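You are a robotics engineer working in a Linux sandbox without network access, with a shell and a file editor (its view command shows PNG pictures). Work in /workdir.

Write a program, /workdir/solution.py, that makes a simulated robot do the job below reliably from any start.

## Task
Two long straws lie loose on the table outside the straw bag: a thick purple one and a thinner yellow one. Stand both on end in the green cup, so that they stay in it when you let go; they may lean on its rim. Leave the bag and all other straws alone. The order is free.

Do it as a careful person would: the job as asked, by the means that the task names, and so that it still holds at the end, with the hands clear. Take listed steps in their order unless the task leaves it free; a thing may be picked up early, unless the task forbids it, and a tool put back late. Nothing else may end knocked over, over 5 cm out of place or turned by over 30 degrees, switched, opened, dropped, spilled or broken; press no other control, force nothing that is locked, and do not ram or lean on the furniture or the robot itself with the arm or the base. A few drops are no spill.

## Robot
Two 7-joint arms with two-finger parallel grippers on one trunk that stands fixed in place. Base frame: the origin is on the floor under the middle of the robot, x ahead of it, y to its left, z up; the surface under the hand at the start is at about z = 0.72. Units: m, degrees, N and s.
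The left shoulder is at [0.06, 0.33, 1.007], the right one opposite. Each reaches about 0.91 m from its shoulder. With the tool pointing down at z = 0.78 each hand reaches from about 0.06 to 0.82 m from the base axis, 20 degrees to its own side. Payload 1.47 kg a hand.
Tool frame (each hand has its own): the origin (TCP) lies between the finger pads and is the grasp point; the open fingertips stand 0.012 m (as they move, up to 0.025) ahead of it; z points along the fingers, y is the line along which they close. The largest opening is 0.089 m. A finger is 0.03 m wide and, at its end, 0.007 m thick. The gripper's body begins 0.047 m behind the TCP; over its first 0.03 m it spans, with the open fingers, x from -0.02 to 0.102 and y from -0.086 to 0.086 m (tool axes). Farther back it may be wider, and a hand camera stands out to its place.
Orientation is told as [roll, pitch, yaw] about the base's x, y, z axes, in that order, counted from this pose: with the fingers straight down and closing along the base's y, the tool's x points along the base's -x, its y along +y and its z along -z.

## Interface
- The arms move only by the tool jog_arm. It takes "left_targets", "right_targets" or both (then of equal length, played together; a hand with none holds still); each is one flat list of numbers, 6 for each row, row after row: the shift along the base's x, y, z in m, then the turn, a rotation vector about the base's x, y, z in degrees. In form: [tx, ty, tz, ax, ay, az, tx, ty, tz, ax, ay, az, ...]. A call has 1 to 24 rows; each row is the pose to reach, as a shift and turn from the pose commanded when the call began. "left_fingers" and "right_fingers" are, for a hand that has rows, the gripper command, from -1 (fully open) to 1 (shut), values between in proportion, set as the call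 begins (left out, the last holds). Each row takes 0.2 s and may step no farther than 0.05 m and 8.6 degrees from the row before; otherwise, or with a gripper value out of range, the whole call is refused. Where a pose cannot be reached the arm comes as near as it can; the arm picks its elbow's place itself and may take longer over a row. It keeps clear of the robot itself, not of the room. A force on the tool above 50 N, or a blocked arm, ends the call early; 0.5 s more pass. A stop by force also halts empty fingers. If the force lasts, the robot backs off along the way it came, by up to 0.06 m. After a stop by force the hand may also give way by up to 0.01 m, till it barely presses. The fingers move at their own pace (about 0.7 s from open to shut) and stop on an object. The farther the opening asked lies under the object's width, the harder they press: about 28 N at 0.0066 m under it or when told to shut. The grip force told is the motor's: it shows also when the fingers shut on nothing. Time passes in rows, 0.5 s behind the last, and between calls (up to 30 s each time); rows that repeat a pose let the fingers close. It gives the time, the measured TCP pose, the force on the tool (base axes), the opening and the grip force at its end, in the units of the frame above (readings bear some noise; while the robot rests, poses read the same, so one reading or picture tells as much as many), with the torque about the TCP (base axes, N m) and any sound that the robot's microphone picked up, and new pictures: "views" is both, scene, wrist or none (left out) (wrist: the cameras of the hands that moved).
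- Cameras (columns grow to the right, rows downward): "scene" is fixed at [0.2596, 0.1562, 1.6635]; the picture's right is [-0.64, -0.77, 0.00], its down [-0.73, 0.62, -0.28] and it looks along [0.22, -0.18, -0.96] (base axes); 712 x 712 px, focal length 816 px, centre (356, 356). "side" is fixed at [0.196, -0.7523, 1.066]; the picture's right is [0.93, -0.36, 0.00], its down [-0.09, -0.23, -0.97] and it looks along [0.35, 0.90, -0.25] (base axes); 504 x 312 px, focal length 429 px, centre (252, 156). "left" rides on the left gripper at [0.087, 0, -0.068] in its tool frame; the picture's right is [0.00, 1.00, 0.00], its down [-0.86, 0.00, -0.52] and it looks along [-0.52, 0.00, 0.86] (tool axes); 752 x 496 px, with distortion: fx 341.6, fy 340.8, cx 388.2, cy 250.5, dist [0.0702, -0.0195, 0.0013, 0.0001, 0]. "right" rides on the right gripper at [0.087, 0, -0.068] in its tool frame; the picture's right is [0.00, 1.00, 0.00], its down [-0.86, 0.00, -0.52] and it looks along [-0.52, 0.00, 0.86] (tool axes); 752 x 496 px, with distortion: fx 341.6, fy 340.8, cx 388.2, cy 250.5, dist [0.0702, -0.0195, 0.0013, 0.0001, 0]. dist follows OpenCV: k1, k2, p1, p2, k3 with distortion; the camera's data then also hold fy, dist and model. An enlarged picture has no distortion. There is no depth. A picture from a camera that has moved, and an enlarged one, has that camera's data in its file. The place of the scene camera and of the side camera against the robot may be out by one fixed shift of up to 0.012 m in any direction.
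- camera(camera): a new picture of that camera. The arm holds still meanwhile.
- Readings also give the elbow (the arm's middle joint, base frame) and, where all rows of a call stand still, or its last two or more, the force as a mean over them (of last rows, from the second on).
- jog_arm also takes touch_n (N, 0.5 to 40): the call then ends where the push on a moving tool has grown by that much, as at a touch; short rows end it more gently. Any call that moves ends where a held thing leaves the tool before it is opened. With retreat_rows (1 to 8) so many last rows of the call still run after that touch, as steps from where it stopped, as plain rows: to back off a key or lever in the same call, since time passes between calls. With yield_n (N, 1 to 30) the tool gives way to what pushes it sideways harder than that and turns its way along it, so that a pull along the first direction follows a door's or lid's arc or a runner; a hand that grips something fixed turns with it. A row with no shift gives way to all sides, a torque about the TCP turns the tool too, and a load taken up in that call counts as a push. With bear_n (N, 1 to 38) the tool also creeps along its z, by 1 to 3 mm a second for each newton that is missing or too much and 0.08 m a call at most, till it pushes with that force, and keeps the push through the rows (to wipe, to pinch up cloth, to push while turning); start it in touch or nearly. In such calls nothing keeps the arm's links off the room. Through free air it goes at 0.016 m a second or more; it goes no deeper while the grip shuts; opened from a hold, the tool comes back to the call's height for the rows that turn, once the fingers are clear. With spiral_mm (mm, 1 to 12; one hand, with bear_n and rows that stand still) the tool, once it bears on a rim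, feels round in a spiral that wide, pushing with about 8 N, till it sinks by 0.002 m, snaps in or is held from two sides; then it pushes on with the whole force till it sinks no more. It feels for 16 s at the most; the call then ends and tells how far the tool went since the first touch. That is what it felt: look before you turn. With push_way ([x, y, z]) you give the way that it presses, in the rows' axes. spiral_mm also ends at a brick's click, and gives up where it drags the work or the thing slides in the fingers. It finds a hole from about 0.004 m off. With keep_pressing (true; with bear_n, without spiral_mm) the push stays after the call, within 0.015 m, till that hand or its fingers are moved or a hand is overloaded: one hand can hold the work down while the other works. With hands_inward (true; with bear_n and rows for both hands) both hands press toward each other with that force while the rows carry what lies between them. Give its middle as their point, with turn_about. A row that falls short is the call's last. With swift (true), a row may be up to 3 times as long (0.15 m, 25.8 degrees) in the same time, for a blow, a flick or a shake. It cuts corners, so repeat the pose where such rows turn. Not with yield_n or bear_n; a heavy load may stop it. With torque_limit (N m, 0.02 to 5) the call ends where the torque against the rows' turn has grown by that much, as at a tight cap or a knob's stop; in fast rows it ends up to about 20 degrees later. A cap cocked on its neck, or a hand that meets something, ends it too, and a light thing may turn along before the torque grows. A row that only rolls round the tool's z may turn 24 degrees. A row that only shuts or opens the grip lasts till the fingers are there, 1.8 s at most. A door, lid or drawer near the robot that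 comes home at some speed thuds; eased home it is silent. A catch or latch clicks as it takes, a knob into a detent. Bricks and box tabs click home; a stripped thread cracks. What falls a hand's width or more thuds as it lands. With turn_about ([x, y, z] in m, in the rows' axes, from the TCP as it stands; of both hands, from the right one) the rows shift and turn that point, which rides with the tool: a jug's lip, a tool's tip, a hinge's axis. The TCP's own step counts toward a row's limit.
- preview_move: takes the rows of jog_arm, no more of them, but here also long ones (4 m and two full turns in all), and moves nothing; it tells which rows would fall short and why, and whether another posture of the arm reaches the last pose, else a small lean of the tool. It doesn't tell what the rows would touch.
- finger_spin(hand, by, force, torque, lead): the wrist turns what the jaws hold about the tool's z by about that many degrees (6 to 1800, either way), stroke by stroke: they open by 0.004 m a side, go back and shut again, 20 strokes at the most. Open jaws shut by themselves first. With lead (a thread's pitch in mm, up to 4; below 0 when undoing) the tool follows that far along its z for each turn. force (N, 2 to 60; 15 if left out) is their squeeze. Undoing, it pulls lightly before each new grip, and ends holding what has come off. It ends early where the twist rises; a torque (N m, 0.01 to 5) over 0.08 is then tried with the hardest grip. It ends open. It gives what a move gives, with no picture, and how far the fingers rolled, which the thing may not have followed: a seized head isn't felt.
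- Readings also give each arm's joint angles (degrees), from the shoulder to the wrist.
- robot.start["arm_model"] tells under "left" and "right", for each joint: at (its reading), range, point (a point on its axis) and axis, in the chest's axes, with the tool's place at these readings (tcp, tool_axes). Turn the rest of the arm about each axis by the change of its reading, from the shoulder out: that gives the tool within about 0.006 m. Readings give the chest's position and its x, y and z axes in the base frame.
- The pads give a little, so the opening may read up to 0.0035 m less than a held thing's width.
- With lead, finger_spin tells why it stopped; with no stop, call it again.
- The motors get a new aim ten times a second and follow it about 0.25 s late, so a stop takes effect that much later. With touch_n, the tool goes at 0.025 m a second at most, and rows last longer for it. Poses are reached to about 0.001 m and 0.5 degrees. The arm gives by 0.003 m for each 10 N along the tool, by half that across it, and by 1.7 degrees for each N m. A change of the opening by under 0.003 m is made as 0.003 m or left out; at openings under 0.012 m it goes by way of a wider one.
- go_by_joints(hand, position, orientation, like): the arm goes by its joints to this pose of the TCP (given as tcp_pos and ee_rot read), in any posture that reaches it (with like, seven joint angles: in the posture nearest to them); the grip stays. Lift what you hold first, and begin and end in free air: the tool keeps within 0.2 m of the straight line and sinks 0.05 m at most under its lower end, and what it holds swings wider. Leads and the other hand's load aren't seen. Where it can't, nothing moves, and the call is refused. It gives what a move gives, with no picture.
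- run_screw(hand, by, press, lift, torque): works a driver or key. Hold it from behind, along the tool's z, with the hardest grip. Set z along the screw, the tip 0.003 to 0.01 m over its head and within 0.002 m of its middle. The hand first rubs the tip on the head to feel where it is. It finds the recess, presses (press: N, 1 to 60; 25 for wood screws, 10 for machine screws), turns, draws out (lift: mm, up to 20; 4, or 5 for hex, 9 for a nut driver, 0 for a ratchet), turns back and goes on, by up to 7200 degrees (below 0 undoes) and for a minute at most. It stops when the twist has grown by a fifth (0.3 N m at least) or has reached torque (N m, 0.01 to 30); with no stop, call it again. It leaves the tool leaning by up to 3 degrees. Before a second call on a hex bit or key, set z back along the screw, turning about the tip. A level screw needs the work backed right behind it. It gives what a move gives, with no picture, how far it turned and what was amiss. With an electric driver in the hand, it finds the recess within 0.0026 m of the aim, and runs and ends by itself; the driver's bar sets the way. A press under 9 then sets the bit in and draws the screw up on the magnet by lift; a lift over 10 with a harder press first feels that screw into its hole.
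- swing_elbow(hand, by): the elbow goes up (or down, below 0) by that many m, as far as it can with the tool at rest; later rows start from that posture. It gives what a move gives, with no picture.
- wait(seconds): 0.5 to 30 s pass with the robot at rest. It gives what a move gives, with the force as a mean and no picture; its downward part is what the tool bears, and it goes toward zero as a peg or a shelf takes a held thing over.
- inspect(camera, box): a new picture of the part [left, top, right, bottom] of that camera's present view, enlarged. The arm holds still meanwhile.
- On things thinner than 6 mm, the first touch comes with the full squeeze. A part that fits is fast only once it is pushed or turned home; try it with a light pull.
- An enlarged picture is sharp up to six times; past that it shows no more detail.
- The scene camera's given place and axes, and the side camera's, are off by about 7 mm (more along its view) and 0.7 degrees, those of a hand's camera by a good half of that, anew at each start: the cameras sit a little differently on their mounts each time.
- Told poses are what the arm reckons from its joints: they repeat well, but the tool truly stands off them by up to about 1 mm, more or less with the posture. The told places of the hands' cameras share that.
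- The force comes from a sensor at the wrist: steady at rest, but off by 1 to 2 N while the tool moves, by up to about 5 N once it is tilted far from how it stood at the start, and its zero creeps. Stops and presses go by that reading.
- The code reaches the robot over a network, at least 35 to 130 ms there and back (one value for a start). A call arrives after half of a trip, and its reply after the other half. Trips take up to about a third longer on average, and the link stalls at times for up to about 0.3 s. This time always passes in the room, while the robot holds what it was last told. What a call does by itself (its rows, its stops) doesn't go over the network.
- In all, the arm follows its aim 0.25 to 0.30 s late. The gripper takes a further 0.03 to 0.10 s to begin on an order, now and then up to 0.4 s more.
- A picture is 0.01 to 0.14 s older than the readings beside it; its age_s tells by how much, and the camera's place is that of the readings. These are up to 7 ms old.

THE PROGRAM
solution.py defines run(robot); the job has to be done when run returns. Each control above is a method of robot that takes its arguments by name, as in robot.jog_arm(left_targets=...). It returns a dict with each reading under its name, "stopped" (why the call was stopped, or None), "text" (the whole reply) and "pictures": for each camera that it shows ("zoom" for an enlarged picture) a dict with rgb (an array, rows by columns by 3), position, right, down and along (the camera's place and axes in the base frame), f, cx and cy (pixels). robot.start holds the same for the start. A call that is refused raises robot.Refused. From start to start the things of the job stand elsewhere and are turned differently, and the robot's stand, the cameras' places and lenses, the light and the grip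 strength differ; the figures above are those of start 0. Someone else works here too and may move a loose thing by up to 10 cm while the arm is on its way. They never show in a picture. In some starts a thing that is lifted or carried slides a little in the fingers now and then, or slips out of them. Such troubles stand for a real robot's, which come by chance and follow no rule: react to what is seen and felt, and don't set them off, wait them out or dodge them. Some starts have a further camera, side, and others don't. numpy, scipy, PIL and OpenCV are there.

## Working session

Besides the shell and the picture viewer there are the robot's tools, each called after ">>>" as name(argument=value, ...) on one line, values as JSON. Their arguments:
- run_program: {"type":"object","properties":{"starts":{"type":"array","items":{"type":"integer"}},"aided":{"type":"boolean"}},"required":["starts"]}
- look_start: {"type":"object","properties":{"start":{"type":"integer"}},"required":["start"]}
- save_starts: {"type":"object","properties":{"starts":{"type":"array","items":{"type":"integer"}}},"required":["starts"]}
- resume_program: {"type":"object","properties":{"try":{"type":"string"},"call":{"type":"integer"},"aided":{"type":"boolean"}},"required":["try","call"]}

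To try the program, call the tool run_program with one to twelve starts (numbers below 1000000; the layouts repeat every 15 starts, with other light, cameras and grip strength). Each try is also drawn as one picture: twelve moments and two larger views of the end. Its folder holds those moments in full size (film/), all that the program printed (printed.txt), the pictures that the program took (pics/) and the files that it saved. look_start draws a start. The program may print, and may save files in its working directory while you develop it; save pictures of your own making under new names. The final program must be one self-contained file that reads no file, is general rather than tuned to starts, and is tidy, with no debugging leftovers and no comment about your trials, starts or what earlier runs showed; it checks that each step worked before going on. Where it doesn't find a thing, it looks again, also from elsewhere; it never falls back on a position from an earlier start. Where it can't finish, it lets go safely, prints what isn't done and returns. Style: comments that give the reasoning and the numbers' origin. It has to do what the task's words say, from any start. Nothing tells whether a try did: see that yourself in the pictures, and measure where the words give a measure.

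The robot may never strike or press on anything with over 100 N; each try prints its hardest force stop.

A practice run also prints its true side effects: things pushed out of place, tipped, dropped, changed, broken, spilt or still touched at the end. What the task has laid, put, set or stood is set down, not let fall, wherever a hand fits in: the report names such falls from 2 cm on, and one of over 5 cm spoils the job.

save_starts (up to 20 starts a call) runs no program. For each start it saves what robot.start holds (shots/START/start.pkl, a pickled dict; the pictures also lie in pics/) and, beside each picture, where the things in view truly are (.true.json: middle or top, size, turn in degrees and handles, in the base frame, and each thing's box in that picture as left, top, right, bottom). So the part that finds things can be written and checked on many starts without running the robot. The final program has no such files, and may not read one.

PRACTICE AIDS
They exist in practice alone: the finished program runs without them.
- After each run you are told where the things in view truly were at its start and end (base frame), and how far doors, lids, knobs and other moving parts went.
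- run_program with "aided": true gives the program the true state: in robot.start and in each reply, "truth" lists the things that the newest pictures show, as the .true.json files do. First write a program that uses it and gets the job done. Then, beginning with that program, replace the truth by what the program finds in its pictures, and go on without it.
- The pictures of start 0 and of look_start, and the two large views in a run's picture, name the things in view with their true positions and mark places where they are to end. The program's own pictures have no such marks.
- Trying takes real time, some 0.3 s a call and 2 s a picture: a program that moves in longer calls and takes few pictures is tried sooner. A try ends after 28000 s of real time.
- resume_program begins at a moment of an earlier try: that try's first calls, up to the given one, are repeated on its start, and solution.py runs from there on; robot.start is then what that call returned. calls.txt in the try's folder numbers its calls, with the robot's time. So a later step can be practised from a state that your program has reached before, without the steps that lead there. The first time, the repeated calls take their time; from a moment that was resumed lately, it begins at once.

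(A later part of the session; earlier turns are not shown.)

```bash
cd /workdir && ls dev dev/src && cat dev/build.sh && dev/build.sh final && awk 'length>96' solution.py | head && wc solution.py && sed -n 1,330p solution.py
```

```text
dev:
base.py
build.sh
col.py
f.py
fault.py
fing.pkl
lib.py
m0.png
m1.png
m2.png
mont.py
o.png
probe1.py
probe2.py
probe3.py
probe4.py
probe5.py
probe6.py
probe7.py
probe8.py
prof.py
rs.py
sol_fault_build.py
src
sub.py
summ.py
t1.py
t2.py
t3.py
t4.py
t5.py
t6.py
t7.py
t8.py
t9.py
tc.py
tp.py
wrap.py

dev/src:
a_head.py
b_see.py
c_arm.py
d_plan.py
e_job.py
#!/bin/bash
# dev/build.sh [final] [extra.py]
cd /workdir
if [ "$1" = final ]; then cat dev/src/*.py > solution.py; else cat dev/src/*.py $1 dev/wrap.py > solution.py; fi
python3 -c "import solution" && rm -rf __pycache__
  944  5680 46090 solution.py
"""Stand the purple and the yellow straw in the green cup.

Each straw is pinched lightly where it lies, turned upright, lowered to the cup's
floor and leant against the rim before the fingers open. The idle hand's camera
watches the cup meanwhile. Lengths are in m, angles in degrees, forces in N.
"""
from collections import namedtuple
from contextlib import suppress
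from itertools import product

import cv2
import numpy as np
from scipy.optimize import least_squares
from scipy.spatial.transform import Rotation

UP = np.array([0.0, 0.0, 1.0])

# ------------------------------------------------------------------ the things
# Sizes and colours are measured from pictures. A colour is (lowest hue, highest
# hue, lowest saturation, lowest brightness), taking the table top as white.
TABLE_Z = 0.72
TABLE_MIDDLE = np.array([0.58, 0.0, TABLE_Z])
WALL_X = 0.97       # a wall stands behind the table, about here at the nearest
Straw = namedtuple("Straw", "name length width colour")
STRAWS = (Straw("purple", 0.24, 0.012, (250, 295, 0.22, 0.15)),
          Straw("yellow", 0.26, 0.008, (47.5, 66, 0.32, 0.25)))
CUP_COLOUR = (78, 130, 0.16, 0.03)
CUP_HEIGHT, CUP_FLOOR = 0.102, 0.004        # rim and inner floor, over the table
CUP_OUTER = (0.038, 0.044)                  # radius at the base and at the rim
CUP_INNER = (0.0345, 0.042)
# With the fingertips on the table, a straw lies at this place between the pads (tool frame).
PINCH = np.array([0, 0, 0.023])


# -------------------------------------------------------------------- geometry
def unit(v):
    return v / np.linalg.norm(v, axis=-1, keepdims=True)


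def level(angle):
    """Level unit vector(s) at this angle from the base's x."""
    a = np.radians(angle)
    return np.stack([np.cos(a), np.sin(a), np.zeros_like(a)], axis=-1)


def bearing(v):
    return np.degrees(np.arctan2(v[1], v[0]))


def span(a, b):
    """Distance between two places, seen from above."""
    return float(np.linalg.norm((a - b)[:2]))


def turn_onto(a, b):
    """The smallest rotation that takes the unit vector a onto b."""
    axis = np.cross(a, b)
    sine = np.linalg.norm(axis)
    return Rotation.from_rotvec(axis / max(sine, 1e-9) * np.arctan2(sine, a @ b))


def distance_to_segment(points, a, b):
    share = np.clip((points - a) @ (b - a) / ((b - a) @ (b - a)), 0, 1)
    return np.linalg.norm(points - a - share[..., None] * (b - a), axis=-1)


def lack(amount, wanted):
    """By how much an amount falls short; planning costs are sums of these."""
    return np.maximum(wanted - amount, 0)


def on_work_area(points):
    """True for places over the table that the arms can get near."""
    x, y = points[..., 0], points[..., 1]
    return (x > 0.12) & (x < 1.0) & (abs(y) < 0.6)


# ------------------------------------------------------------------ perception
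class View:
    """One picture, freed of lens distortion and colour cast, with its camera."""

    def __init__(self, picture):
        self.eye = np.array(picture["position"], float)
        self.axes = np.array([picture[k] for k in ("right", "down", "along")], float)
        self.f = picture["f"]
        self.lens = np.array([[self.f, 0, picture["cx"]],
                              [0, picture.get("fy", self.f), picture["cy"]], [0, 0, 1]])
        rgb = picture["rgb"]
        if picture.get("dist") is not None:
            rgb = cv2.undistort(rgb, self.lens, np.array(picture["dist"], float))
        self.size = np.array(rgb.shape[1::-1])
        rgb = cv2.GaussianBlur(rgb.astype(np.float32), (0, 0), 0.8)   # against grain
        self.rgb = rgb / self.table_colour(rgb)
        self.hsv = cv2.cvtColor(self.rgb, cv2.COLOR_RGB2HSV)

    def table_colour(self, rgb):
        """The table is grey and fills most of its part of any picture."""
        grid = np.mgrid[:self.size[0]:8, :self.size[1]:8].reshape(2, -1).T
        colours = rgb[grid[:, 1], grid[:, 0]]
        near = (abs(self.at_height(grid, TABLE_Z) - TABLE_MIDDLE) < 0.35).all(axis=1)
        if near.sum() >= 50:
            colours = colours[near]
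        light = colours.sum(axis=1)
        bright = colours[light >= np.percentile(light, 50)]      # not fingers or shade
        return np.maximum(np.median(bright, axis=0), 1)

    def pixels(self, points):
        seen = (points - self.eye) @ self.axes.T @ self.lens.T
        return seen[..., :2] / np.maximum(seen[..., 2:], 1e-6)

    def rays(self, pixels):
        ones = np.ones(np.shape(pixels)[:-1] + (1,))
        return np.concatenate([pixels, ones], axis=-1) @ np.linalg.inv(self.lens).T @ self.axes

    def on_plane(self, pixels, point, normal):
        """Where the pixels' rays meet a plane; far away for those that don't."""
        rays, gap = self.rays(pixels), (point - self.eye) @ normal
        return self.eye + rays / np.maximum(rays @ normal / gap, 1e-6)[..., None]

    def at_height(self, pixels, z):
        return self.on_plane(pixels, z * UP, UP)

    def pixel_size(self, points):
        return np.maximum((points - self.eye) @ self.axes[2], 0.01) / self.f

    def sample(self, image, points, outside):
        """The image's values at these places; `outside` for those out of view."""
        at = np.rint(self.pixels(points))
        inside = ((at >= 0) & (at < self.size)).all(axis=-1)
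        at = np.clip(at, 0, self.size - 1).astype(int)
        return np.where(inside, image[at[..., 1], at[..., 0]], outside)

    def mask(self, colour):
        hue, saturation, brightness = np.moveaxis(self.hsv, -1, 0)
        return ((hue > colour[0]) & (hue < colour[1]) & (saturation > colour[2])
                & (brightness > colour[3])).astype(np.uint8)

    def gaps(self, mask):
        """A function that tells how far places lie beside the mask in this picture."""
        distances = cv2.distanceTransform(1 - mask, cv2.DIST_L2, 3)
        return lambda points, outside: np.nan_to_num(
            self.sample(distances, points, np.nan) * self.pixel_size(points), nan=outside)


def blobs(mask, most):
    """The pixels (column, row) of the mask's largest patches."""
    _, labels, stats, _ = cv2.connectedComponentsWithStats(mask)
    areas = stats[1:, cv2.CC_STAT_AREA]
    return [np.argwhere(labels == k + 1)[:, ::-1].astype(float)
            for k in np.argsort(-areas)[:most] if areas[k] >= 25]


def find_cup(view):
    """The middle of the cup's base, from fitting its outline; None if not seen."""
    ring = level(np.arange(0, 360, 10.0))
    body = np.vstack([CUP_OUTER[0] * ring, CUP_OUTER[1] * ring + CUP_HEIGHT * UP])
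    ways = ring[:, :2].T
    green = cv2.morphologyEx(view.mask(CUP_COLOUR), cv2.MORPH_OPEN, np.ones((2, 2)))
    # Join the parts that a straw across the cup cuts apart.
    joined = cv2.dilate(green, np.ones((13, 13)))
    for patch in blobs(joined, 4):
        patch = patch[green[patch[:, 1].astype(int), patch[:, 0].astype(int)] > 0]
        guess = view.at_height(patch.mean(axis=0), TABLE_Z + 0.6 * CUP_HEIGHT)
        if not on_work_area(guess):
            continue
        extent = (patch @ ways).max(axis=0)

        def misfit(xy):
            outline = view.pixels(body + [xy[0], xy[1], TABLE_Z])
            return ((outline @ ways).max(axis=0) - extent) * view.pixel_size(guess)

        # The robust loss passes over the cup's loops and over hidden stretches.
        fit = least_squares(misfit, guess[:2], loss="cauchy", f_scale=0.0015, x_scale=0.01)
        if np.mean(abs(fit.fun) < 0.004) >= 0.7:
            return np.array([*fit.x, TABLE_Z])
    return None


def locate_cup(views, sightings):
    """The best place for the cup from what find_cup gave for each view, or None."""
    seen = [(view, cup) for view, cup in zip(views, sightings) if cup is not None]
    if not seen:
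        return None
    # Keep to the sighting that most others bear out; the cameras differ by up to 0.04.
    groups = [[other for other in seen if span(other[1], cup) < 0.05] for _, cup in seen]
    total, weighted = np.zeros((2, 2)), np.zeros(2)
    for view, cup in max(groups, key=len):
        # A camera tells the place across its line of sight, the better the nearer it is.
        sight = cup - view.eye
        weight = (np.eye(3) - np.outer(unit(sight), unit(sight)))[:2, :2] / (sight @ sight)
        total += weight
        weighted += weight @ cup[:2]
    return np.r_[np.linalg.solve(total, weighted), TABLE_Z]


Strip = namedtuple("Strip", "middle way seen")     # seen: the length that shows
Rod = namedtuple("Rod", "foot way")                # a straw by one end and its direction


def find_strip(view, straw, point, normal, allowed):
    """The straw as a strip of its colour in a known plane; None if not seen."""
    mask = view.mask(straw.colour)
    points = view.on_plane(np.argwhere(mask)[:, ::-1], point, normal)
    points = points[allowed(points)]
    best, best_cover = None, 0.3 * straw.length    # the cup's ornaments are shorter
    for patch in blobs(mask, 8):
        strip = view.on_plane(patch, point, normal)
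        strip = strip[allowed(strip)]
        if len(strip) < 25:
            continue
        band = straw.width + 2 * view.pixel_size(strip.mean(axis=0))
        for _ in range(3):     # take in the pieces that lie in line with the patch
            middle = strip.mean(axis=0)
            way = np.linalg.eigh(np.cov(strip.T))[1][:, -1]
            aside = abs((points - middle) @ np.cross(normal, way))
            near = abs((points - middle) @ way) < straw.length
            strip = points[near & (aside < band)]
            if len(strip) < 25:
                break
        # Beside a straw its colour ends; on a wall or a sponge it goes on.
        if len(strip) < max(25, 0.8 * np.sum(near & (aside < 2 * band))):
            continue
        # Of the 2 mm steps along the line, keep the best filled stretch as long as
        # the straw, with a tenth to spare for the errors of scale.
        steps = np.unique(np.rint((strip - middle) @ way / 0.002)) * 0.002
        ends = np.searchsorted(steps, steps + 1.1 * straw.length)
        first = np.argmax(ends - np.arange(len(steps)))
        steps = steps[first:ends[first]]
        cover = np.minimum(np.diff(steps), 0.006).sum()
        if cover > best_cover:
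            best_cover = cover
            best = Strip(middle + way * (steps[0] + steps[-1]) / 2, way, steps[-1] - steps[0])
    return best


def whole_straw(strip, straw, expected):
    """The straw that covers the strip; where an end is hidden, the nearest to expected."""
    way = strip.way if strip.way @ expected.way >= 0 else -strip.way
    foot = strip.middle - way * straw.length / 2
    slack = lack(strip.seen, straw.length) / 2
    return Rod(foot + way * np.clip((expected.foot - foot) @ way, -slack, slack), way)


def find_lying(view, straw):
    return find_strip(view, straw, (TABLE_Z + straw.width / 2) * UP, UP, on_work_area)


def locate_lying(views, straw):
    """The straw on the table, as a Rod, or None. Two views have to agree on it: a straw
    that is not on the table falls on another place of it for each camera."""
    seen = [(view, find_lying(view, straw)) for view in views]
    seen = [(view, strip) for view, strip in seen if strip]
    best, best_merit = None, 0
    for view, strip in seen:
        # Within 4 degrees and 0.035, the most that the cameras' own errors come to.
        agreeing = [other for _, other in seen if abs(other.way @ strip.way) > 0.9975
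                    and abs((other.middle - strip.middle) @ np.cross(UP, strip.way)) < 0.035]
        # A steep view of its whole length places it best.
        merit = unit(view.eye - strip.middle)[2] - 4 * abs(strip.seen - straw.length)
        if len(agreeing) >= 2 and merit > best_merit:
            best_merit = merit
            best = Rod(strip.middle - strip.way * straw.length / 2, strip.way)
    return best


def find_top(view, straw, pose, way):
    """How far a held straw, running along `way`, stands out over the fingers in that
    hand's own picture; None if none is there. The picture ends at about 0.09. A straw
    that lies on the table shows in the same place, but less than half as wide."""
    lengths, across = np.arange(0.02, 0.1, 0.001), np.arange(-0.015, 0.015, 0.0005)
    points = PINCH + lengths[:, None, None] * way + across[:, None] * [0, 1, 0]
    shown = view.sample(view.mask(straw.colour), pose.place + points @ pose.axes.T, 0)
    full = shown.sum(axis=1) * 0.0005 > 0.6 * straw.width
    return lengths[full].max() if full[:10].any() else None


def find_held(side_view, own_view, straw, pose, expected):
    """The held straw as a Rod in the tool's frame, or None. The flat pads keep it in the
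    tool's x-z plane, so one view from the side tells how it has slid or swung."""
    def in_reach_of_hand(points):      # what is lower than the rim may be an ornament
        return ((np.linalg.norm(points - pose.place, axis=-1) < 0.3)
                & (points[..., 2] > TABLE_Z + CUP_HEIGHT))

    strip = find_strip(side_view, straw, pose.place, pose.axes[:, 1], in_reach_of_hand)
    if not strip:
        return None
    foot, way = whole_straw(Strip((strip.middle - pose.place) @ pose.axes,
                                  strip.way @ pose.axes, strip.seen), straw, expected)
    if distance_to_segment(PINCH, foot, foot + straw.length * way) > 0.03:
        return None
    # The hand's own camera is five times nearer, and so tells the length better.
    top = find_top(own_view, straw, pose, way)
    grip = straw.length - top if top and top < 0.085 else (PINCH - foot) @ way
    return Rod(PINCH - grip * way, way)


def disc(radius, step):
    grid = np.mgrid[-radius:radius:step, -radius:radius:step, 0:1].reshape(3, -1).T
    return grid[np.linalg.norm(grid, axis=1) <= radius]


def find_standing(views, sightings, straw, cup):
    """The straw in the cup, as a Rod, or None. All lines from the cup's floor through
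    its mouth are tried; the part over the rim has to show in two views at least."""
    feet = disc(CUP_INNER[0] - straw.width / 2, 0.007) + CUP_FLOOR * UP
    exits = disc(CUP_INNER[1], 0.004) + CUP_HEIGHT * UP
    ways = unit(exits[None] - feet[:, None]).reshape(-1, 3)
    feet = np.repeat(feet, len(exits), axis=0)
    lengths = np.linspace(0.13, straw.length - 0.01, 8)
    points = feet[:, None] + ways[:, None] * lengths[:, None]
    shown = []
    for view, own in zip(views, sightings):
        # Counted from the cup as this view has it, the camera's own error drops out.
        base = own if own is not None and span(own, cup) < 0.035 else cup
        gaps = view.gaps(view.mask(straw.colour))(points + base, 1.0)
        shown.append(np.clip(1 - gaps / 0.02, 0, 1).mean(axis=1))
    shown = np.sort(shown, axis=0)
    best = np.argmax(shown[-2] + shown.sum(axis=0))
    return Rod(cup + feet[best], ways[best]) if shown[-2, best] > 0.7 else None


def free_room(views, straw):
    """A function that tells how far places are from any thing but this straw. The bare
    table is smooth and grey, and even clear glass shows edges on it; a place is free as
    far as any one view shows only bare table around it."""
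    gaps = []
    for view in views:
        contrast = cv2.morphologyEx(np.log(view.rgb + 0.1), cv2.MORPH_GRADIENT, np.ones((3, 3)))
        things = ((contrast.max(axis=-1) > 0.1)          # over the grain and soft shadows
                  | (view.hsv[..., 1] > 0.35) | (view.hsv[..., 2] < 0.2))
```

```bash
cd /workdir && sed -n 330,650p solution.py
```

```text
                  | (view.hsv[..., 1] > 0.35) | (view.hsv[..., 2] < 0.2))
        own = cv2.dilate(view.mask(straw.colour), np.ones((13, 13)))
        things = (things & (own == 0)).astype(np.uint8)
        gaps.append(view.gaps(cv2.medianBlur(things, 3)))
    return lambda points: np.max([gap(points, 0.0) for gap in gaps], axis=0)


# -------------------------------------------------------------------- the arms
Pose = namedtuple("Pose", "place axes")     # the TCP, and the tool's axes as columns
RPY_ZERO = np.diag([-1.0, 1.0, -1.0])       # the tool's axes at roll = pitch = yaw = 0
WIDE_OPEN = 0.089
CAMERA_PLACE, CAMERA_GAZE = np.array([0.087, 0, -0.068]), unit(np.array([-0.52, 0, 0.86]))
# From the arm model: upper arm and forearm stretch to 0.649; their end lies 0.247
# behind the TCP and 0.076 off the tool's axis.
STRETCH, WRIST_BACK, WRIST_ASIDE = 0.649, 0.247, 0.076
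# Free moves run at this height: go_by_joints may sink 0.05 under it, and the fingers
# still clear an upright straw. A hand that points down gets this far out up there.
TRAVEL_Z, TRAVEL_RADIUS = 1.10, 0.56
# The last joint stops at 175 either way; the elbow, swung out, adds 25 on one side.
LEAST_TWIST = -163


class Setback(Exception):
    """A step did not work out; the job is taken up again from a new look."""


def tool_axes(heading, pitch):
    """Fingers down and x along the heading; then the fingers pitched toward it."""
    ahead, pitch = level(heading), np.radians(pitch)
    x = np.cos(pitch) * ahead + np.sin(pitch) * UP
    z = np.sin(pitch) * ahead - np.cos(pitch) * UP
    return np.column_stack([x, np.cross(z, x), z])


def shifted(pose, by):
    return Pose(pose.place + by, pose.axes)


def turn_between(a, b):
    """The rotation vector from one pose's axes to another's."""
    return Rotation.from_matrix(b.axes @ a.axes.T).as_rotvec(degrees=True)


class Arm:
    """One arm with its gripper; every move is checked against the readings."""

    def __init__(self, robot, side):
        start = robot.start
        self.robot, self.side, self.readings = robot, side, start
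        self.outward = 1 if side == "left" else -1
        self.home_twist = 90       # paths keep within half a turn of it
        self.shoulder = (np.array(start["arm_model"][side]["point"][0])
                         @ np.array(start["chest axes"]) + start["chest position"])

    def read(self, name):
        return self.readings[f"{self.side}_{name}"]

    @property
    def pose(self):
        turn = Rotation.from_euler("xyz", self.read("ee_rot"), degrees=True)
        return Pose(np.array(self.read("tcp_pos")), turn.as_matrix() @ RPY_ZERO)

    def spare_reach(self, pose):
        """How much farther the arm could stretch at this pose; below 0 if out of reach."""
        fingers = pose.axes[:, 2]
        arm = self.shoulder - (pose.place - WRIST_BACK * fingers)
        along = arm @ fingers
        return STRETCH - np.hypot(along, np.linalg.norm(arm - along * fingers) - WRIST_ASIDE)

    def twist(self, pose, least=LEAST_TWIST):
        """The tool's turn about its z: 0 with x pointing away from the shoulder, rising
        as x turns inward."""
        x = turn_onto(pose.axes[:, 2], -UP).apply(pose.axes[:, 0])
        twist = self.outward * (bearing(pose.place - self.shoulder) - bearing(x))
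        return (twist - least) % 360 + least

    def heading(self, place, twist):
        return bearing(place - self.shoulder) - self.outward * twist

    def path(self, start, goal, step=0.04, turn_step=6.0):
        """Poses along a straight line. Twist and tilt change apart from each other,
        so that the wrist never turns through its end stop behind."""
        def split(pose):
            heading = self.heading(pose.place, self.twist(pose, self.home_twist - 180))
            down = tool_axes(heading, 0)
            tilt = Rotation.from_matrix(down.T @ pose.axes).as_rotvec(degrees=True)
            return np.r_[pose.place, heading, tilt]

        def join(parts):
            tilt = Rotation.from_rotvec(parts[4:], degrees=True).as_matrix()
            return Pose(parts[:3], tool_axes(parts[3], 0) @ tilt)

        a, b = split(start), split(goal)
        rows = max(np.linalg.norm((b - a)[:3]) / step, np.linalg.norm((b - a)[3:]) / turn_step)
        return [join(parts) for parts in np.linspace(a, b, int(rows) + 2)[1:]]

    def within_travel(self, pose):
        """The pose raised to the travel height, and drawn in as far as that needs."""
        out = (pose.place - self.shoulder) * [1, 1, 0]
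        place = self.shoulder + out * min(1, TRAVEL_RADIUS / np.linalg.norm(out))
        return Pose(np.r_[place[:2], TRAVEL_Z], pose.axes)

    def looking(self, target, place):
        """A pose over `place` with the target in the middle of the hand's picture."""
        place = self.within_travel(Pose(place, None)).place
        twist = self.twist(Pose(place, tool_axes(bearing(place - target), 0)))
        axes = tool_axes(self.heading(place, np.clip(twist, -130, 130)), 0)
        for _ in range(3):     # the camera's own place moves as the tool turns
            gaze = unit(target - place - axes @ CAMERA_PLACE)
            axes = turn_onto(axes @ CAMERA_GAZE, gaze).as_matrix() @ axes
        return Pose(place, axes)

    def is_at(self, pose):
        """Poses are reached to 0.001 and 0.5 degrees; several times that is a miss."""
        return (np.linalg.norm(self.pose.place - pose.place) < 0.005
                and np.linalg.norm(turn_between(self.pose, pose)) < 3)

    def rows(self, poses):
        here = self.pose
        rows = [np.r_[pose.place - here.place, turn_between(here, pose)] for pose in poses]
        return {f"{self.side}_targets": np.concatenate(rows).tolist()}

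    def can_pass(self, poses):
        return "every row is in reach" in self.robot.preview_move(**self.rows(poses))["text"]

    def follow(self, goal, step=0.04, **options):
        """Go to the goal; the reason if the robot stopped on the way, else None."""
        poses = self.path(self.pose, goal, step)
        for first in range(0, len(poses), 24):
            part = poses[first:first + 24]
            self.readings = self.robot.jog_arm(**self.rows(part), **options)
            if self.readings["stopped"]:
                return self.readings["stopped"]
            if not self.is_at(part[-1]):
                raise Setback(f"the {self.side} arm fell short of its pose")
        return None

    def move(self, goal, step=0.04, **options):
        stopped = self.follow(goal, step, **options)
        if stopped:
            raise Setback(stopped)

    def swing(self, goal):
        """Go to a high pose, and take up a plain posture there: the elbow up, or out for
        a large twist. From it, all joints have room for the moves that follow."""
        base_turn, twist = -self.outward * bearing(goal.place - self.shoulder), self.twist(goal)
        like = [base_turn, 20, 0, 100, 0, 80, -twist]
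        if twist > 135:
            like = [base_turn - 60, 25, 65, 100, -25, 80, 20 - twist]
        self.home_twist = twist / 2
        rpy = Rotation.from_matrix(goal.axes @ RPY_ZERO).as_euler("xyz", degrees=True)
        try:
            self.readings = self.robot.go_by_joints(
                hand=self.side, position=goal.place.tolist(), orientation=rpy.tolist(),
                like=[float(angle) for angle in like])
        except self.robot.Refused:
            pass               # nothing has moved; the straight way may still do
        if not self.is_at(goal):
            self.move(goal)

    def set_opening(self, width):
        self.readings = self.robot.jog_arm(**{
            f"{self.side}_targets": [0.0] * 6,
            f"{self.side}_fingers": 1 - 2 * width / WIDE_OPEN})

    def grip_force(self):
        """The mean of three readings, as one alone is as noisy as a light grip is strong."""
        forces = [self.read("finger_force")]
        for _ in range(2):
            self.readings = self.robot.wait(seconds=0.5)
            forces.append(self.read("finger_force"))
        return np.mean(forces)


# -------------------------------------------------------------------- planning
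# Balls (x, y, z, radius; tool frame) that cover the half open hand: fingertips, fingers,
# links, camera, body and wrist.
HAND = np.array([[0, -0.024, 0.012, 0.014], [0, 0.024, 0.012, 0.014],
                 [0, -0.03, -0.02, 0.02], [0, 0.03, -0.02, 0.02],
                 [0, -0.05, -0.06, 0.03], [0, 0.05, -0.06, 0.03],
                 [0.045, 0, -0.075, 0.03], [0.085, 0, -0.075, 0.028],
                 [0, 0, -0.09, 0.045], [-0.03, 0, -0.1, 0.032], [0, 0, -0.15, 0.045],
                 [0, 0, -0.22, 0.055], [-WRIST_ASIDE, 0, -WRIST_BACK, 0.05]])
FINGERTIP, HALF_FINGER = 0.025, 0.015       # of the nearly shut fingers: ahead, and along x
# The hand takes the straw this far off square. With the straw upright it then still points
# down a little, which keeps the wrist off the table and gives the longest reach.
SLANT = 12.0
# Grip places, from the straw's top, the best first. At the first the hand's camera still
# sees that end; the last keeps the fingers 0.03 over the rim.
FROM_TOP = (0.072, 0.055, 0.09)
SHORTEST_GRIP = 0.13        # from the foot; with less the hand would meet the rim
HOVER = 0.13        # over the grasp: from here the hand's camera sees the whole straw
# A free straw leans about 33 degrees in this cup. It is let go at this lean, which still
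# leaves 0.014 to the wall at both ends for the cameras' errors.
LEAN = 18.0
Grasp = namedtuple("Grasp", "straw arm pose grip")      # grip: from the straw's foot
Placing = namedtuple("Placing", "before above inside away")


def grasp_pose(lying, grip):
    """The fingertips' lower corners on the table, the camera toward the straw's top."""
    axes, slant = tool_axes(bearing(lying.way), -SLANT), np.radians(SLANT)
    place = lying.foot + grip * lying.way - axes @ PINCH
    place[2] = TABLE_Z + FINGERTIP * np.cos(slant) + HALF_FINGER * np.sin(slant)
    return Pose(place, axes)


def as_grasped(grip):
    """The straw in the tool's frame, as grasp_pose takes it."""
    way = np.array([np.cos(np.radians(SLANT)), 0, -np.sin(np.radians(SLANT))])
    return Rod(PINCH - grip * way, way)


def in_base(pose, held):
    return Rod(pose.place + pose.axes @ held.foot, pose.axes @ held.way)


def straw_balls(straw, held):
    along = np.linspace(0, straw.length, 25)[:, None]
    return np.column_stack([held.foot + along * held.way, np.full(25, straw.width / 2)])


def centres(poses, balls):
    return np.array([pose.place + balls[:, :3] @ pose.axes.T for pose in poses])


def clearance(poses, balls, standing):
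    """The least gap between the balls, at these poses, and the straws in the cup."""
    places = centres(poses, balls)
    gaps = [distance_to_segment(places, rod.foot, rod.foot + straw.length * rod.way)
            - balls[:, 3] - straw.width / 2 for straw, rod in standing.items()]
    return min([gap.min() for gap in gaps], default=1.0)


def crowding(pose, balls, room):
    """How far the low ones of the balls come within 0.01 of things on the table."""
    places = centres([pose], balls)[0]
    low = places[:, 2] < TABLE_Z + 0.13
    return lack(room(places[low]), balls[low, 3] + 0.01).sum()


def placing(held, spot, heading, side, forward):
    """The poses that stand the held straw about `spot` of the cup's base. It enters
    tipped `forward`, and leans over to one side on its way down."""
    slant = np.degrees(np.arctan2(-held.way[2], held.way[0]))
    axes = tool_axes(heading, 90 - slant - forward)
    upright = axes @ held.way
    leant = unit(upright + np.tan(np.radians(LEAN)) * side * level(heading + 90))
    turned = turn_onto(upright, leant).as_matrix() @ axes
    # It passes the spot 0.042 up, where that leaves floor and rim the same gap. The
    # foot's middle stays 0.003 up, which puts its lower edge on the floor.
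    foot = spot + 0.042 * UP - leant * (0.042 - CUP_FLOOR - 0.003) / leant[2]
    inside = Pose(foot - turned @ held.foot, turned)
    above = Pose(spot + (CUP_HEIGHT + 0.035) * UP - axes @ held.foot, axes)
    return Placing(shifted(above, 0.08 * UP - 0.1 * level(heading)), above, inside,
                   shifted(inside, -0.08 * turned[:, 2]))


def reach_at_cup(arm, cup, grip):
    heading = bearing(cup - arm.shoulder)
    return max(min(map(arm.spare_reach, placing(as_grasped(grip), cup, heading, 1, forward)))
               for forward in (8, -4))


def choose_grasp(arms, straw, scene, failed):
    """The hand, end and grip place with the most reach and room, or None."""
    lying, room = scene.lying[straw], free_room(scene.views, straw)
    ends = (lying, Rod(lying.foot + straw.length * lying.way, -lying.way))
    best, least = None, np.inf
    for arm, end, from_top in product(arms, ends, FROM_TOP):
        grip = straw.length - from_top
        pose = grasp_pose(end, grip)
        hover = shifted(pose, HOVER * UP)
        reach = min(arm.spare_reach(pose), arm.spare_reach(hover))
        spare_twist = 180 - abs(arm.twist(pose) - LEAST_TWIST - 180)
        if reach < 0.003:
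            continue
        way_up = arm.path(pose, hover) + arm.path(hover, arm.within_travel(hover))
        balls = np.vstack([HAND, straw_balls(straw, as_grasped(grip))])
        at_cup = reach_at_cup(arm, scene.cup, grip)
        tried = sum(other.arm is arm and span(other.pose.place, pose.place) < 0.03
                    for other in failed)
        cost = (lack(reach, 0.04) + lack(at_cup, 0.04) + 0.15 * (at_cup < 0.005)
                + 3 * crowding(pose, HAND, room)
                + 4 * lack(clearance(way_up, balls, scene.standing), 0.025)
                + 0.00005 * lack(spare_twist, 180) + 0.001 * lack(spare_twist, 25)
                + 0.5 * abs(from_top - FROM_TOP[0]) + 0.01 * span(pose.place, arm.shoulder)
                + 0.05 * tried)
        if cost < least:
            best, least = Grasp(straw, arm, pose, grip), cost
    return best


def choose_placing(arm, straw, held, cup, standing, lying):
    """The way into the cup with the most room that the arm can go, or None."""
    # A straw that is in the cup crosses its middle; the next one has to pass beside it.
    offsets = 0.013 * level(np.arange(0, 360, 45.0)) if standing else [np.zeros(3)]
    balls, options = straw_balls(straw, held), []
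    for turn, side, forward, offset in product(
            (0, -15, 15, -30, 30, -45, 45), (1, -1), (8, -4), offsets):
        route = placing(held, cup + offset, bearing(cup - arm.shoulder) + turn, side, forward)
        reach = min(map(arm.spare_reach, route))
        if reach < 0:
            continue
        way_in = (arm.path(route.before, route.above)
                  + arm.path(route.above, route.inside, step=0.025))
        rod = in_base(route.inside, held)
        at_rim = rod.foot + rod.way * (CUP_HEIGHT - CUP_FLOOR) / rod.way[2]
        to_wall = min(CUP_INNER[0] - span(rod.foot, cup), CUP_INNER[1] - span(at_rim, cup))
        lowest = (centres([route.inside], HAND)[0, :, 2] - HAND[:, 3]).min()
        top = cup + 0.11 * unit(rod.way * [1, 1, 0])       # where it ends, seen from above
        cost = (lack(reach, 0.04) + 0.0002 * abs(turn)
                + lack(STRETCH - max(map(arm.spare_reach, route)), 0.22)    # elbow folded up
                + 4 * lack(clearance(way_in + [route.away], HAND, standing), 0.04)
                + 2 * lack(clearance(way_in, balls, standing), 0.008)
                + 3 * lack(to_wall - straw.width / 2, 0.014)
                + 0.3 * lack(lowest, TABLE_Z + CUP_HEIGHT + 0.03)   # over glasses and the like
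                + lack(WALL_X, top[0]))
        for other, flat in lying.items():      # leave the way free for the straw to come
            gap = distance_to_segment(top, flat.foot, flat.foot + other.length * flat.way)
            cost += 0.4 * lack(gap, 0.14) + 0.3 * lack(span(top, 0 * UP), span(cup, 0 * UP))
```

```bash
cd /workdir && sed -n 650,944p solution.py
```

```text
            cost += 0.4 * lack(gap, 0.14) + 0.3 * lack(span(top, 0 * UP), span(cup, 0 * UP))
        options.append((cost, route))
    options.sort(key=lambda option: option[0])
    return next((route for _, route in options[:24] if arm.can_pass(route)), None)


def choose_resting_place(grasp, views):
    """A pose that lays the held straw on bare table where both arms reach it."""
    straw, arm, _, grip = grasp
    room = free_room(views, straw)
    balls = np.vstack([HAND, straw_balls(straw, as_grasped(grip))])
    poses = []
    for x, y, twist in product((0.48, 0.42, 0.54), (0, -0.08, 0.08, -0.16, 0.16),
                               (0, -35, 35, -70, 70)):
        middle = np.array([x, y, TABLE_Z])
        way = level(arm.heading(middle, twist))
        poses.append(grasp_pose(Rod(middle - way * straw.length / 2, way), grip))
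    return min(poses, key=lambda pose: crowding(pose, balls, room)
               + lack(arm.spare_reach(shifted(pose, HOVER * UP)), 0.04))


# --------------------------------------------------------------------- the job
Scene = namedtuple("Scene", "views cup standing lying")    # the last two: Rods by straw
PARK = np.array([0.45, 0.44, 0])    # of the left hand: beside the scene camera's view
# Where else the left hand looks from, and at what: the far, the near and its own side
# of the table. The right hand mirrors these.
LOOKOUTS = (((0.6, 0.25), (0.8, 0)), ((0.3, 0.2), (0.45, 0)), ((0.35, 0.18), (0.65, 0.35)))
LOOSE = 0.04                        # an opening that leaves 0.014 on each side of a straw
# Empty fingers read about 0.1, on a straw's wall 0.5 to 2, and more as they flatten it.
NO_GRIP, LIGHT_GRIP, HARD_GRIP = 0.22, 0.4, 4.0
ROUNDS = 8                          # two are needed; the rest are for setbacks


class Job:
    def __init__(self, robot):
        self.robot = robot
        self.arms = [Arm(robot, side) for side in ("left", "right")]
        self.scene = Scene([], None, {}, {})
        self.carried = None         # the Grasp, while a hand holds a straw
        self.failed = []            # grasps that came to nothing
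        self.stood = set()          # straws that were lowered into the cup

    def look(self, *cameras):
        return [View(self.robot.camera(camera=name)["pictures"][name]) for name in cameras]

    # ............................................................... finding things
    def watch(self, arm, target, place):
        pose = arm.looking(target, place)
        if not arm.is_at(pose):
            arm.swing(pose)

    def park(self, arms):
        for arm in arms:
            self.watch(arm, TABLE_MIDDLE, PARK * [1, arm.outward, 1])

    def survey(self):
        """Find the cup and tell for each straw whether it stands in it or lies on the
        table. While one is missing, or not where it was put, look from further places."""
        self.park(self.arms)
        views = self.look("scene", "left", "right")
        sightings = [find_cup(view) for view in views]
        for place, target in (*LOOKOUTS, (None, None)):
            cup, standing, lying = locate_cup(views, sightings), {}, {}
            for straw in STRAWS if cup is not None else ():
                upright = find_standing(views, sightings, straw, cup)
                flat = locate_lying(views, straw)
                if upright and (straw in self.stood or not flat):
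                    standing[straw] = upright
                elif flat:
                    lying[straw] = flat
            if len(standing) + len(set(lying) - self.stood) == len(STRAWS) or place is None:
                break
            for arm in self.arms:
                mirror = np.array([1, arm.outward, 1])
                self.watch(arm, np.r_[target, TABLE_Z] * mirror, np.r_[place, 0] * mirror)
            views += self.look("left", "right")
            sightings += [find_cup(view) for view in views[-2:]]
        self.park(self.arms)
        self.scene = Scene(views, cup, standing, lying)

    def holds(self, arm, straw):
        """True if the hand's camera shows the straw between the fingers, or they feel it."""
        return (find_top(*self.look(arm.side), straw, arm.pose, as_grasped(0).way) is not None
                or arm.grip_force() > LIGHT_GRIP)

    # ................................................................... picking up
    def touch_table(self, arm, pose):
        """Go slowly down on to the table, and ease off it by a little more than the
        0.001 that the fingers reach farther as they close."""
        for _ in range(2):     # a first stop on the way may be the force sensor's noise
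            stopped = arm.follow(shifted(pose, -0.008 * UP), step=0.002, touch_n=2)
            height = arm.pose.place[2] - pose.place[2]
            arm.move(shifted(arm.pose, 0.0015 * UP))
            if stopped and height < 0.004:
                return
        raise Setback("the fingers did not meet the table where it should be")

    def pinch(self, arm, straw, unloaded):
        """Close on the straw with 0.5 to 2 N. Asked for 0.001 under its width, the jaws
        press with 20 N and crush it, so they are asked for about the width itself. They
        land up to 0.001 off; close anew until they have landed well on its wall.
        `unloaded` is the upward force that the wrist reads in free air."""
        asked, empty = straw.width + 0.0003, 0
        for attempt in range(24):
            # The jaws overshoot on a way of a few mm, and when they drag on the table.
            arm.set_opening(straw.width + 0.01)
            if arm.read("ft_force")[2] > unloaded + 1:
                arm.move(shifted(arm.pose, 0.001 * UP))
                continue
            arm.set_opening(asked)
            force = arm.grip_force()
            snug = arm.read("opening") < straw.width + 0.0002
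            if LIGHT_GRIP < force < HARD_GRIP and (snug or attempt > 8):
                return
            # Go under the width only as far as the fingers keep meeting nothing.
            empty = empty + 1 if force < NO_GRIP else 0
            if asked > straw.width or empty == 2:
                asked, empty = asked - 0.0002, 0
            if asked < straw.width - 0.0012:
                break
        raise Setback(f"the fingers did not get hold of the {straw.name} straw")

    def pick(self, grasp):
        straw, arm, pose, grip = grasp
        hover = shifted(pose, HOVER * UP)
        self.failed.append(grasp)      # until it has worked
        arm.swing(arm.within_travel(hover))
        if not arm.can_pass([hover, pose]):
            raise Setback(f"the {arm.side} arm cannot get down to the {straw.name} straw")
        arm.set_opening(LOOSE)
        arm.move(hover)
        # Aim anew from the hover and from just over the straw; it may have been moved.
        for height, tolerance in ((HOVER, 0.035), (0.02, 0.015)):
            if height < HOVER:
                arm.move(shifted(pose, height * UP), touch_n=5)
            strip = find_lying(*self.look(arm.side), straw)
            expected = in_base(pose, as_grasped(grip))
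            if strip and height < HOVER:       # at so flat an angle its ends are uncertain
                strip = strip._replace(seen=strip.seen - 0.05)
            aimed = strip and grasp_pose(whole_straw(strip, straw, expected), grip)
            if (not aimed or span(aimed.place, pose.place) > tolerance
                    or np.linalg.norm(turn_between(pose, aimed)) > 10):
                raise Setback(f"the {straw.name} straw is not where it was seen")
            pose = aimed
            arm.move(shifted(pose, height * UP))
        unloaded = arm.read("ft_force")[2]
        self.touch_table(arm, pose)
        self.pinch(arm, straw, unloaded)
        self.carried = grasp
        arm.move(shifted(pose, HOVER * UP), step=0.025)
        if not self.holds(arm, straw):
            raise Setback(f"the {straw.name} straw did not come up with the hand")
        self.failed.pop()
        self.stood.discard(straw)
        arm.move(arm.within_travel(arm.pose))

    # ................................................................. setting down
    def release(self, arm):
        arm.set_opening(LOOSE)
        if arm.read("opening") < LOOSE - 0.005:
            raise Setback(f"the {arm.side} hand did not open")
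        self.carried = None

    def stand_in_cup(self, grasp):
        straw, arm, held = grasp.straw, grasp.arm, as_grasped(grasp.grip)
        watcher, = (other for other in self.arms if other is not arm)
        cup, standing = self.scene.cup, self.scene.standing
        lying = {other: rod for other, rod in self.scene.lying.items() if other != straw}
        for _ in range(5):
            # Show the straw to the other hand's camera: over the free middle of the table,
            # short of the cup and 0.13 to its side, where the hand doesn't hide it.
            heading, distance = bearing(cup - arm.shoulder), span(cup, arm.shoulder)
            ways = level(heading + np.degrees(0.13 / distance) * np.array([-1, 1]))
            place = min(arm.shoulder + np.clip(distance - 0.12, 0.44, 0.62) * ways,
                        key=lambda place: span(place, TABLE_MIDDLE))
            arm.move(Pose(np.r_[place[:2], TRAVEL_Z + 0.03],
                          tool_axes(bearing(place - arm.shoulder), 45)))
            self.watch(watcher, (cup + arm.pose.place) / 2,
                       cup + 0.38 * level(heading + watcher.outward * 100))
            views = self.look(watcher.side, "scene", arm.side)
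            sightings = [find_cup(view) for view in views]
            held = find_held(views[0], views[2], straw, arm.pose, held)
            if not held or (PINCH - held.foot) @ held.way < SHORTEST_GRIP:
                raise Setback(f"the {straw.name} straw is not in the hand as it should be")
            last, cup = cup, locate_cup(views, sightings)
            if cup is None:
                raise Setback("the cup is not in sight")
            standing = {other: find_standing(views, sightings, other, cup)
                        or Rod(rod.foot + cup - last, rod.way)
                        for other, rod in standing.items()}
            route = choose_placing(arm, straw, held, cup, standing, lying)
            if not route:
                raise Setback(f"the {arm.side} arm has no way into the cup")

            def as_planned():
                """False if the cup has been moved or the straw has slid since."""
                now = self.look(watcher.side, "scene", arm.side)
                shifts = [span(new, old) for new, old in zip(map(find_cup, now[:2]), sightings)
                          if new is not None and old is not None]
                seen = find_held(now[0], now[2], straw, arm.pose, held)
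                if not seen and not self.holds(arm, straw):
                    raise Setback(f"the {straw.name} straw has slipped out")
                return (min(shifts, default=0) < 0.008
                        and not (seen and np.linalg.norm(seen.foot - held.foot) > 0.012))

            arm.move(route.before)
            arm.move(route.above)
            if as_planned():
                self.stood.add(straw)
                arm.move(route.inside, step=0.012)
                if as_planned():
                    self.release(arm)
                    arm.move(route.away, step=0.02)
                    return
                arm.move(route.above, step=0.02)
            arm.move(route.before)
        raise Setback(f"the {straw.name} straw could not be brought into the cup")

    def lay_down(self, grasp):
        arm, pose = grasp.arm, choose_resting_place(grasp, self.scene.views)
        hover = shifted(pose, HOVER * UP)
        arm.move(arm.within_travel(hover))
        arm.move(hover)
        arm.move(shifted(pose, 0.012 * UP), touch_n=5)
        self.touch_table(arm, pose)
        self.release(arm)

    # ............................................................... the whole of it
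    def rise(self, arm):
        """Up out of whatever the hand is in, and on to the travel height."""
        climb = min(TRAVEL_Z - arm.pose.place[2], 0.14)
        if climb > 0.03:
            with suppress(Setback):        # as far as the arm reaches will do
                arm.move(shifted(arm.pose, climb * UP))
        if abs(arm.pose.place[2] - TRAVEL_Z) > 0.005:
            arm.move(arm.within_travel(arm.pose))

    def clear_hands(self):
        """From any state to empty, open hands up high; a held straw is laid down first."""
        if grasp := self.carried:
            self.rise(grasp.arm)
            if self.holds(grasp.arm, grasp.straw):
                self.park([arm for arm in self.arms if arm is not grasp.arm])
                self.lay_down(grasp)
            self.carried = None
        for arm in self.arms:
            if arm.read("opening") < LOOSE - 0.005:
                arm.set_opening(LOOSE)
            self.rise(arm)
            if arm.read("opening") < WIDE_OPEN - 0.005:
                arm.set_opening(WIDE_OPEN)     # out of the camera's view

    def let_go(self, arm):
        """The last resort with a straw in the hand: down till it meets something, and open."""
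        with suppress(Setback, self.robot.Refused):
            arm.follow(shifted(arm.pose, (TABLE_Z - arm.pose.place[2]) * UP), touch_n=3)
        with suppress(Setback, self.robot.Refused):
            self.release(arm)
            self.rise(arm)

    def move_one_straw(self):
        # The thick one goes first, as the thin one passes it more easily in the cup;
        # but one that has failed twice lets the other have its turn.
        failures = [grasp.straw for grasp in self.failed]
        for straw in sorted(self.scene.lying, key=lambda straw: failures.count(straw) // 2):
            if grasp := choose_grasp(self.arms, straw, self.scene, self.failed):
                self.pick(grasp)
                if reach_at_cup(grasp.arm, self.scene.cup, grasp.grip) > 0:
                    self.stand_in_cup(grasp)
                else:
                    self.lay_down(grasp)       # for the other arm to take it on
                return
        raise Setback("no straw is found on the table within reach")

    def run(self):
        for round_ in range(ROUNDS + 1):
            try:
                self.clear_hands()
                self.survey()
                if len(self.scene.standing) == len(STRAWS) or round_ == ROUNDS:
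                    break
                self.move_one_straw()
            except (Setback, self.robot.Refused) as setback:
                print(f"Setback: {setback}")
        if self.carried:
            self.let_go(self.carried.arm)
        missing = [straw.name for straw in STRAWS if straw not in self.scene.standing]
        if missing:
            print(f"Not done: not seen standing in the cup: {' and '.join(missing)} straw.")
        else:
            print("Done: both straws stand in the cup.")


def run(robot):
    Job(robot).run()
```

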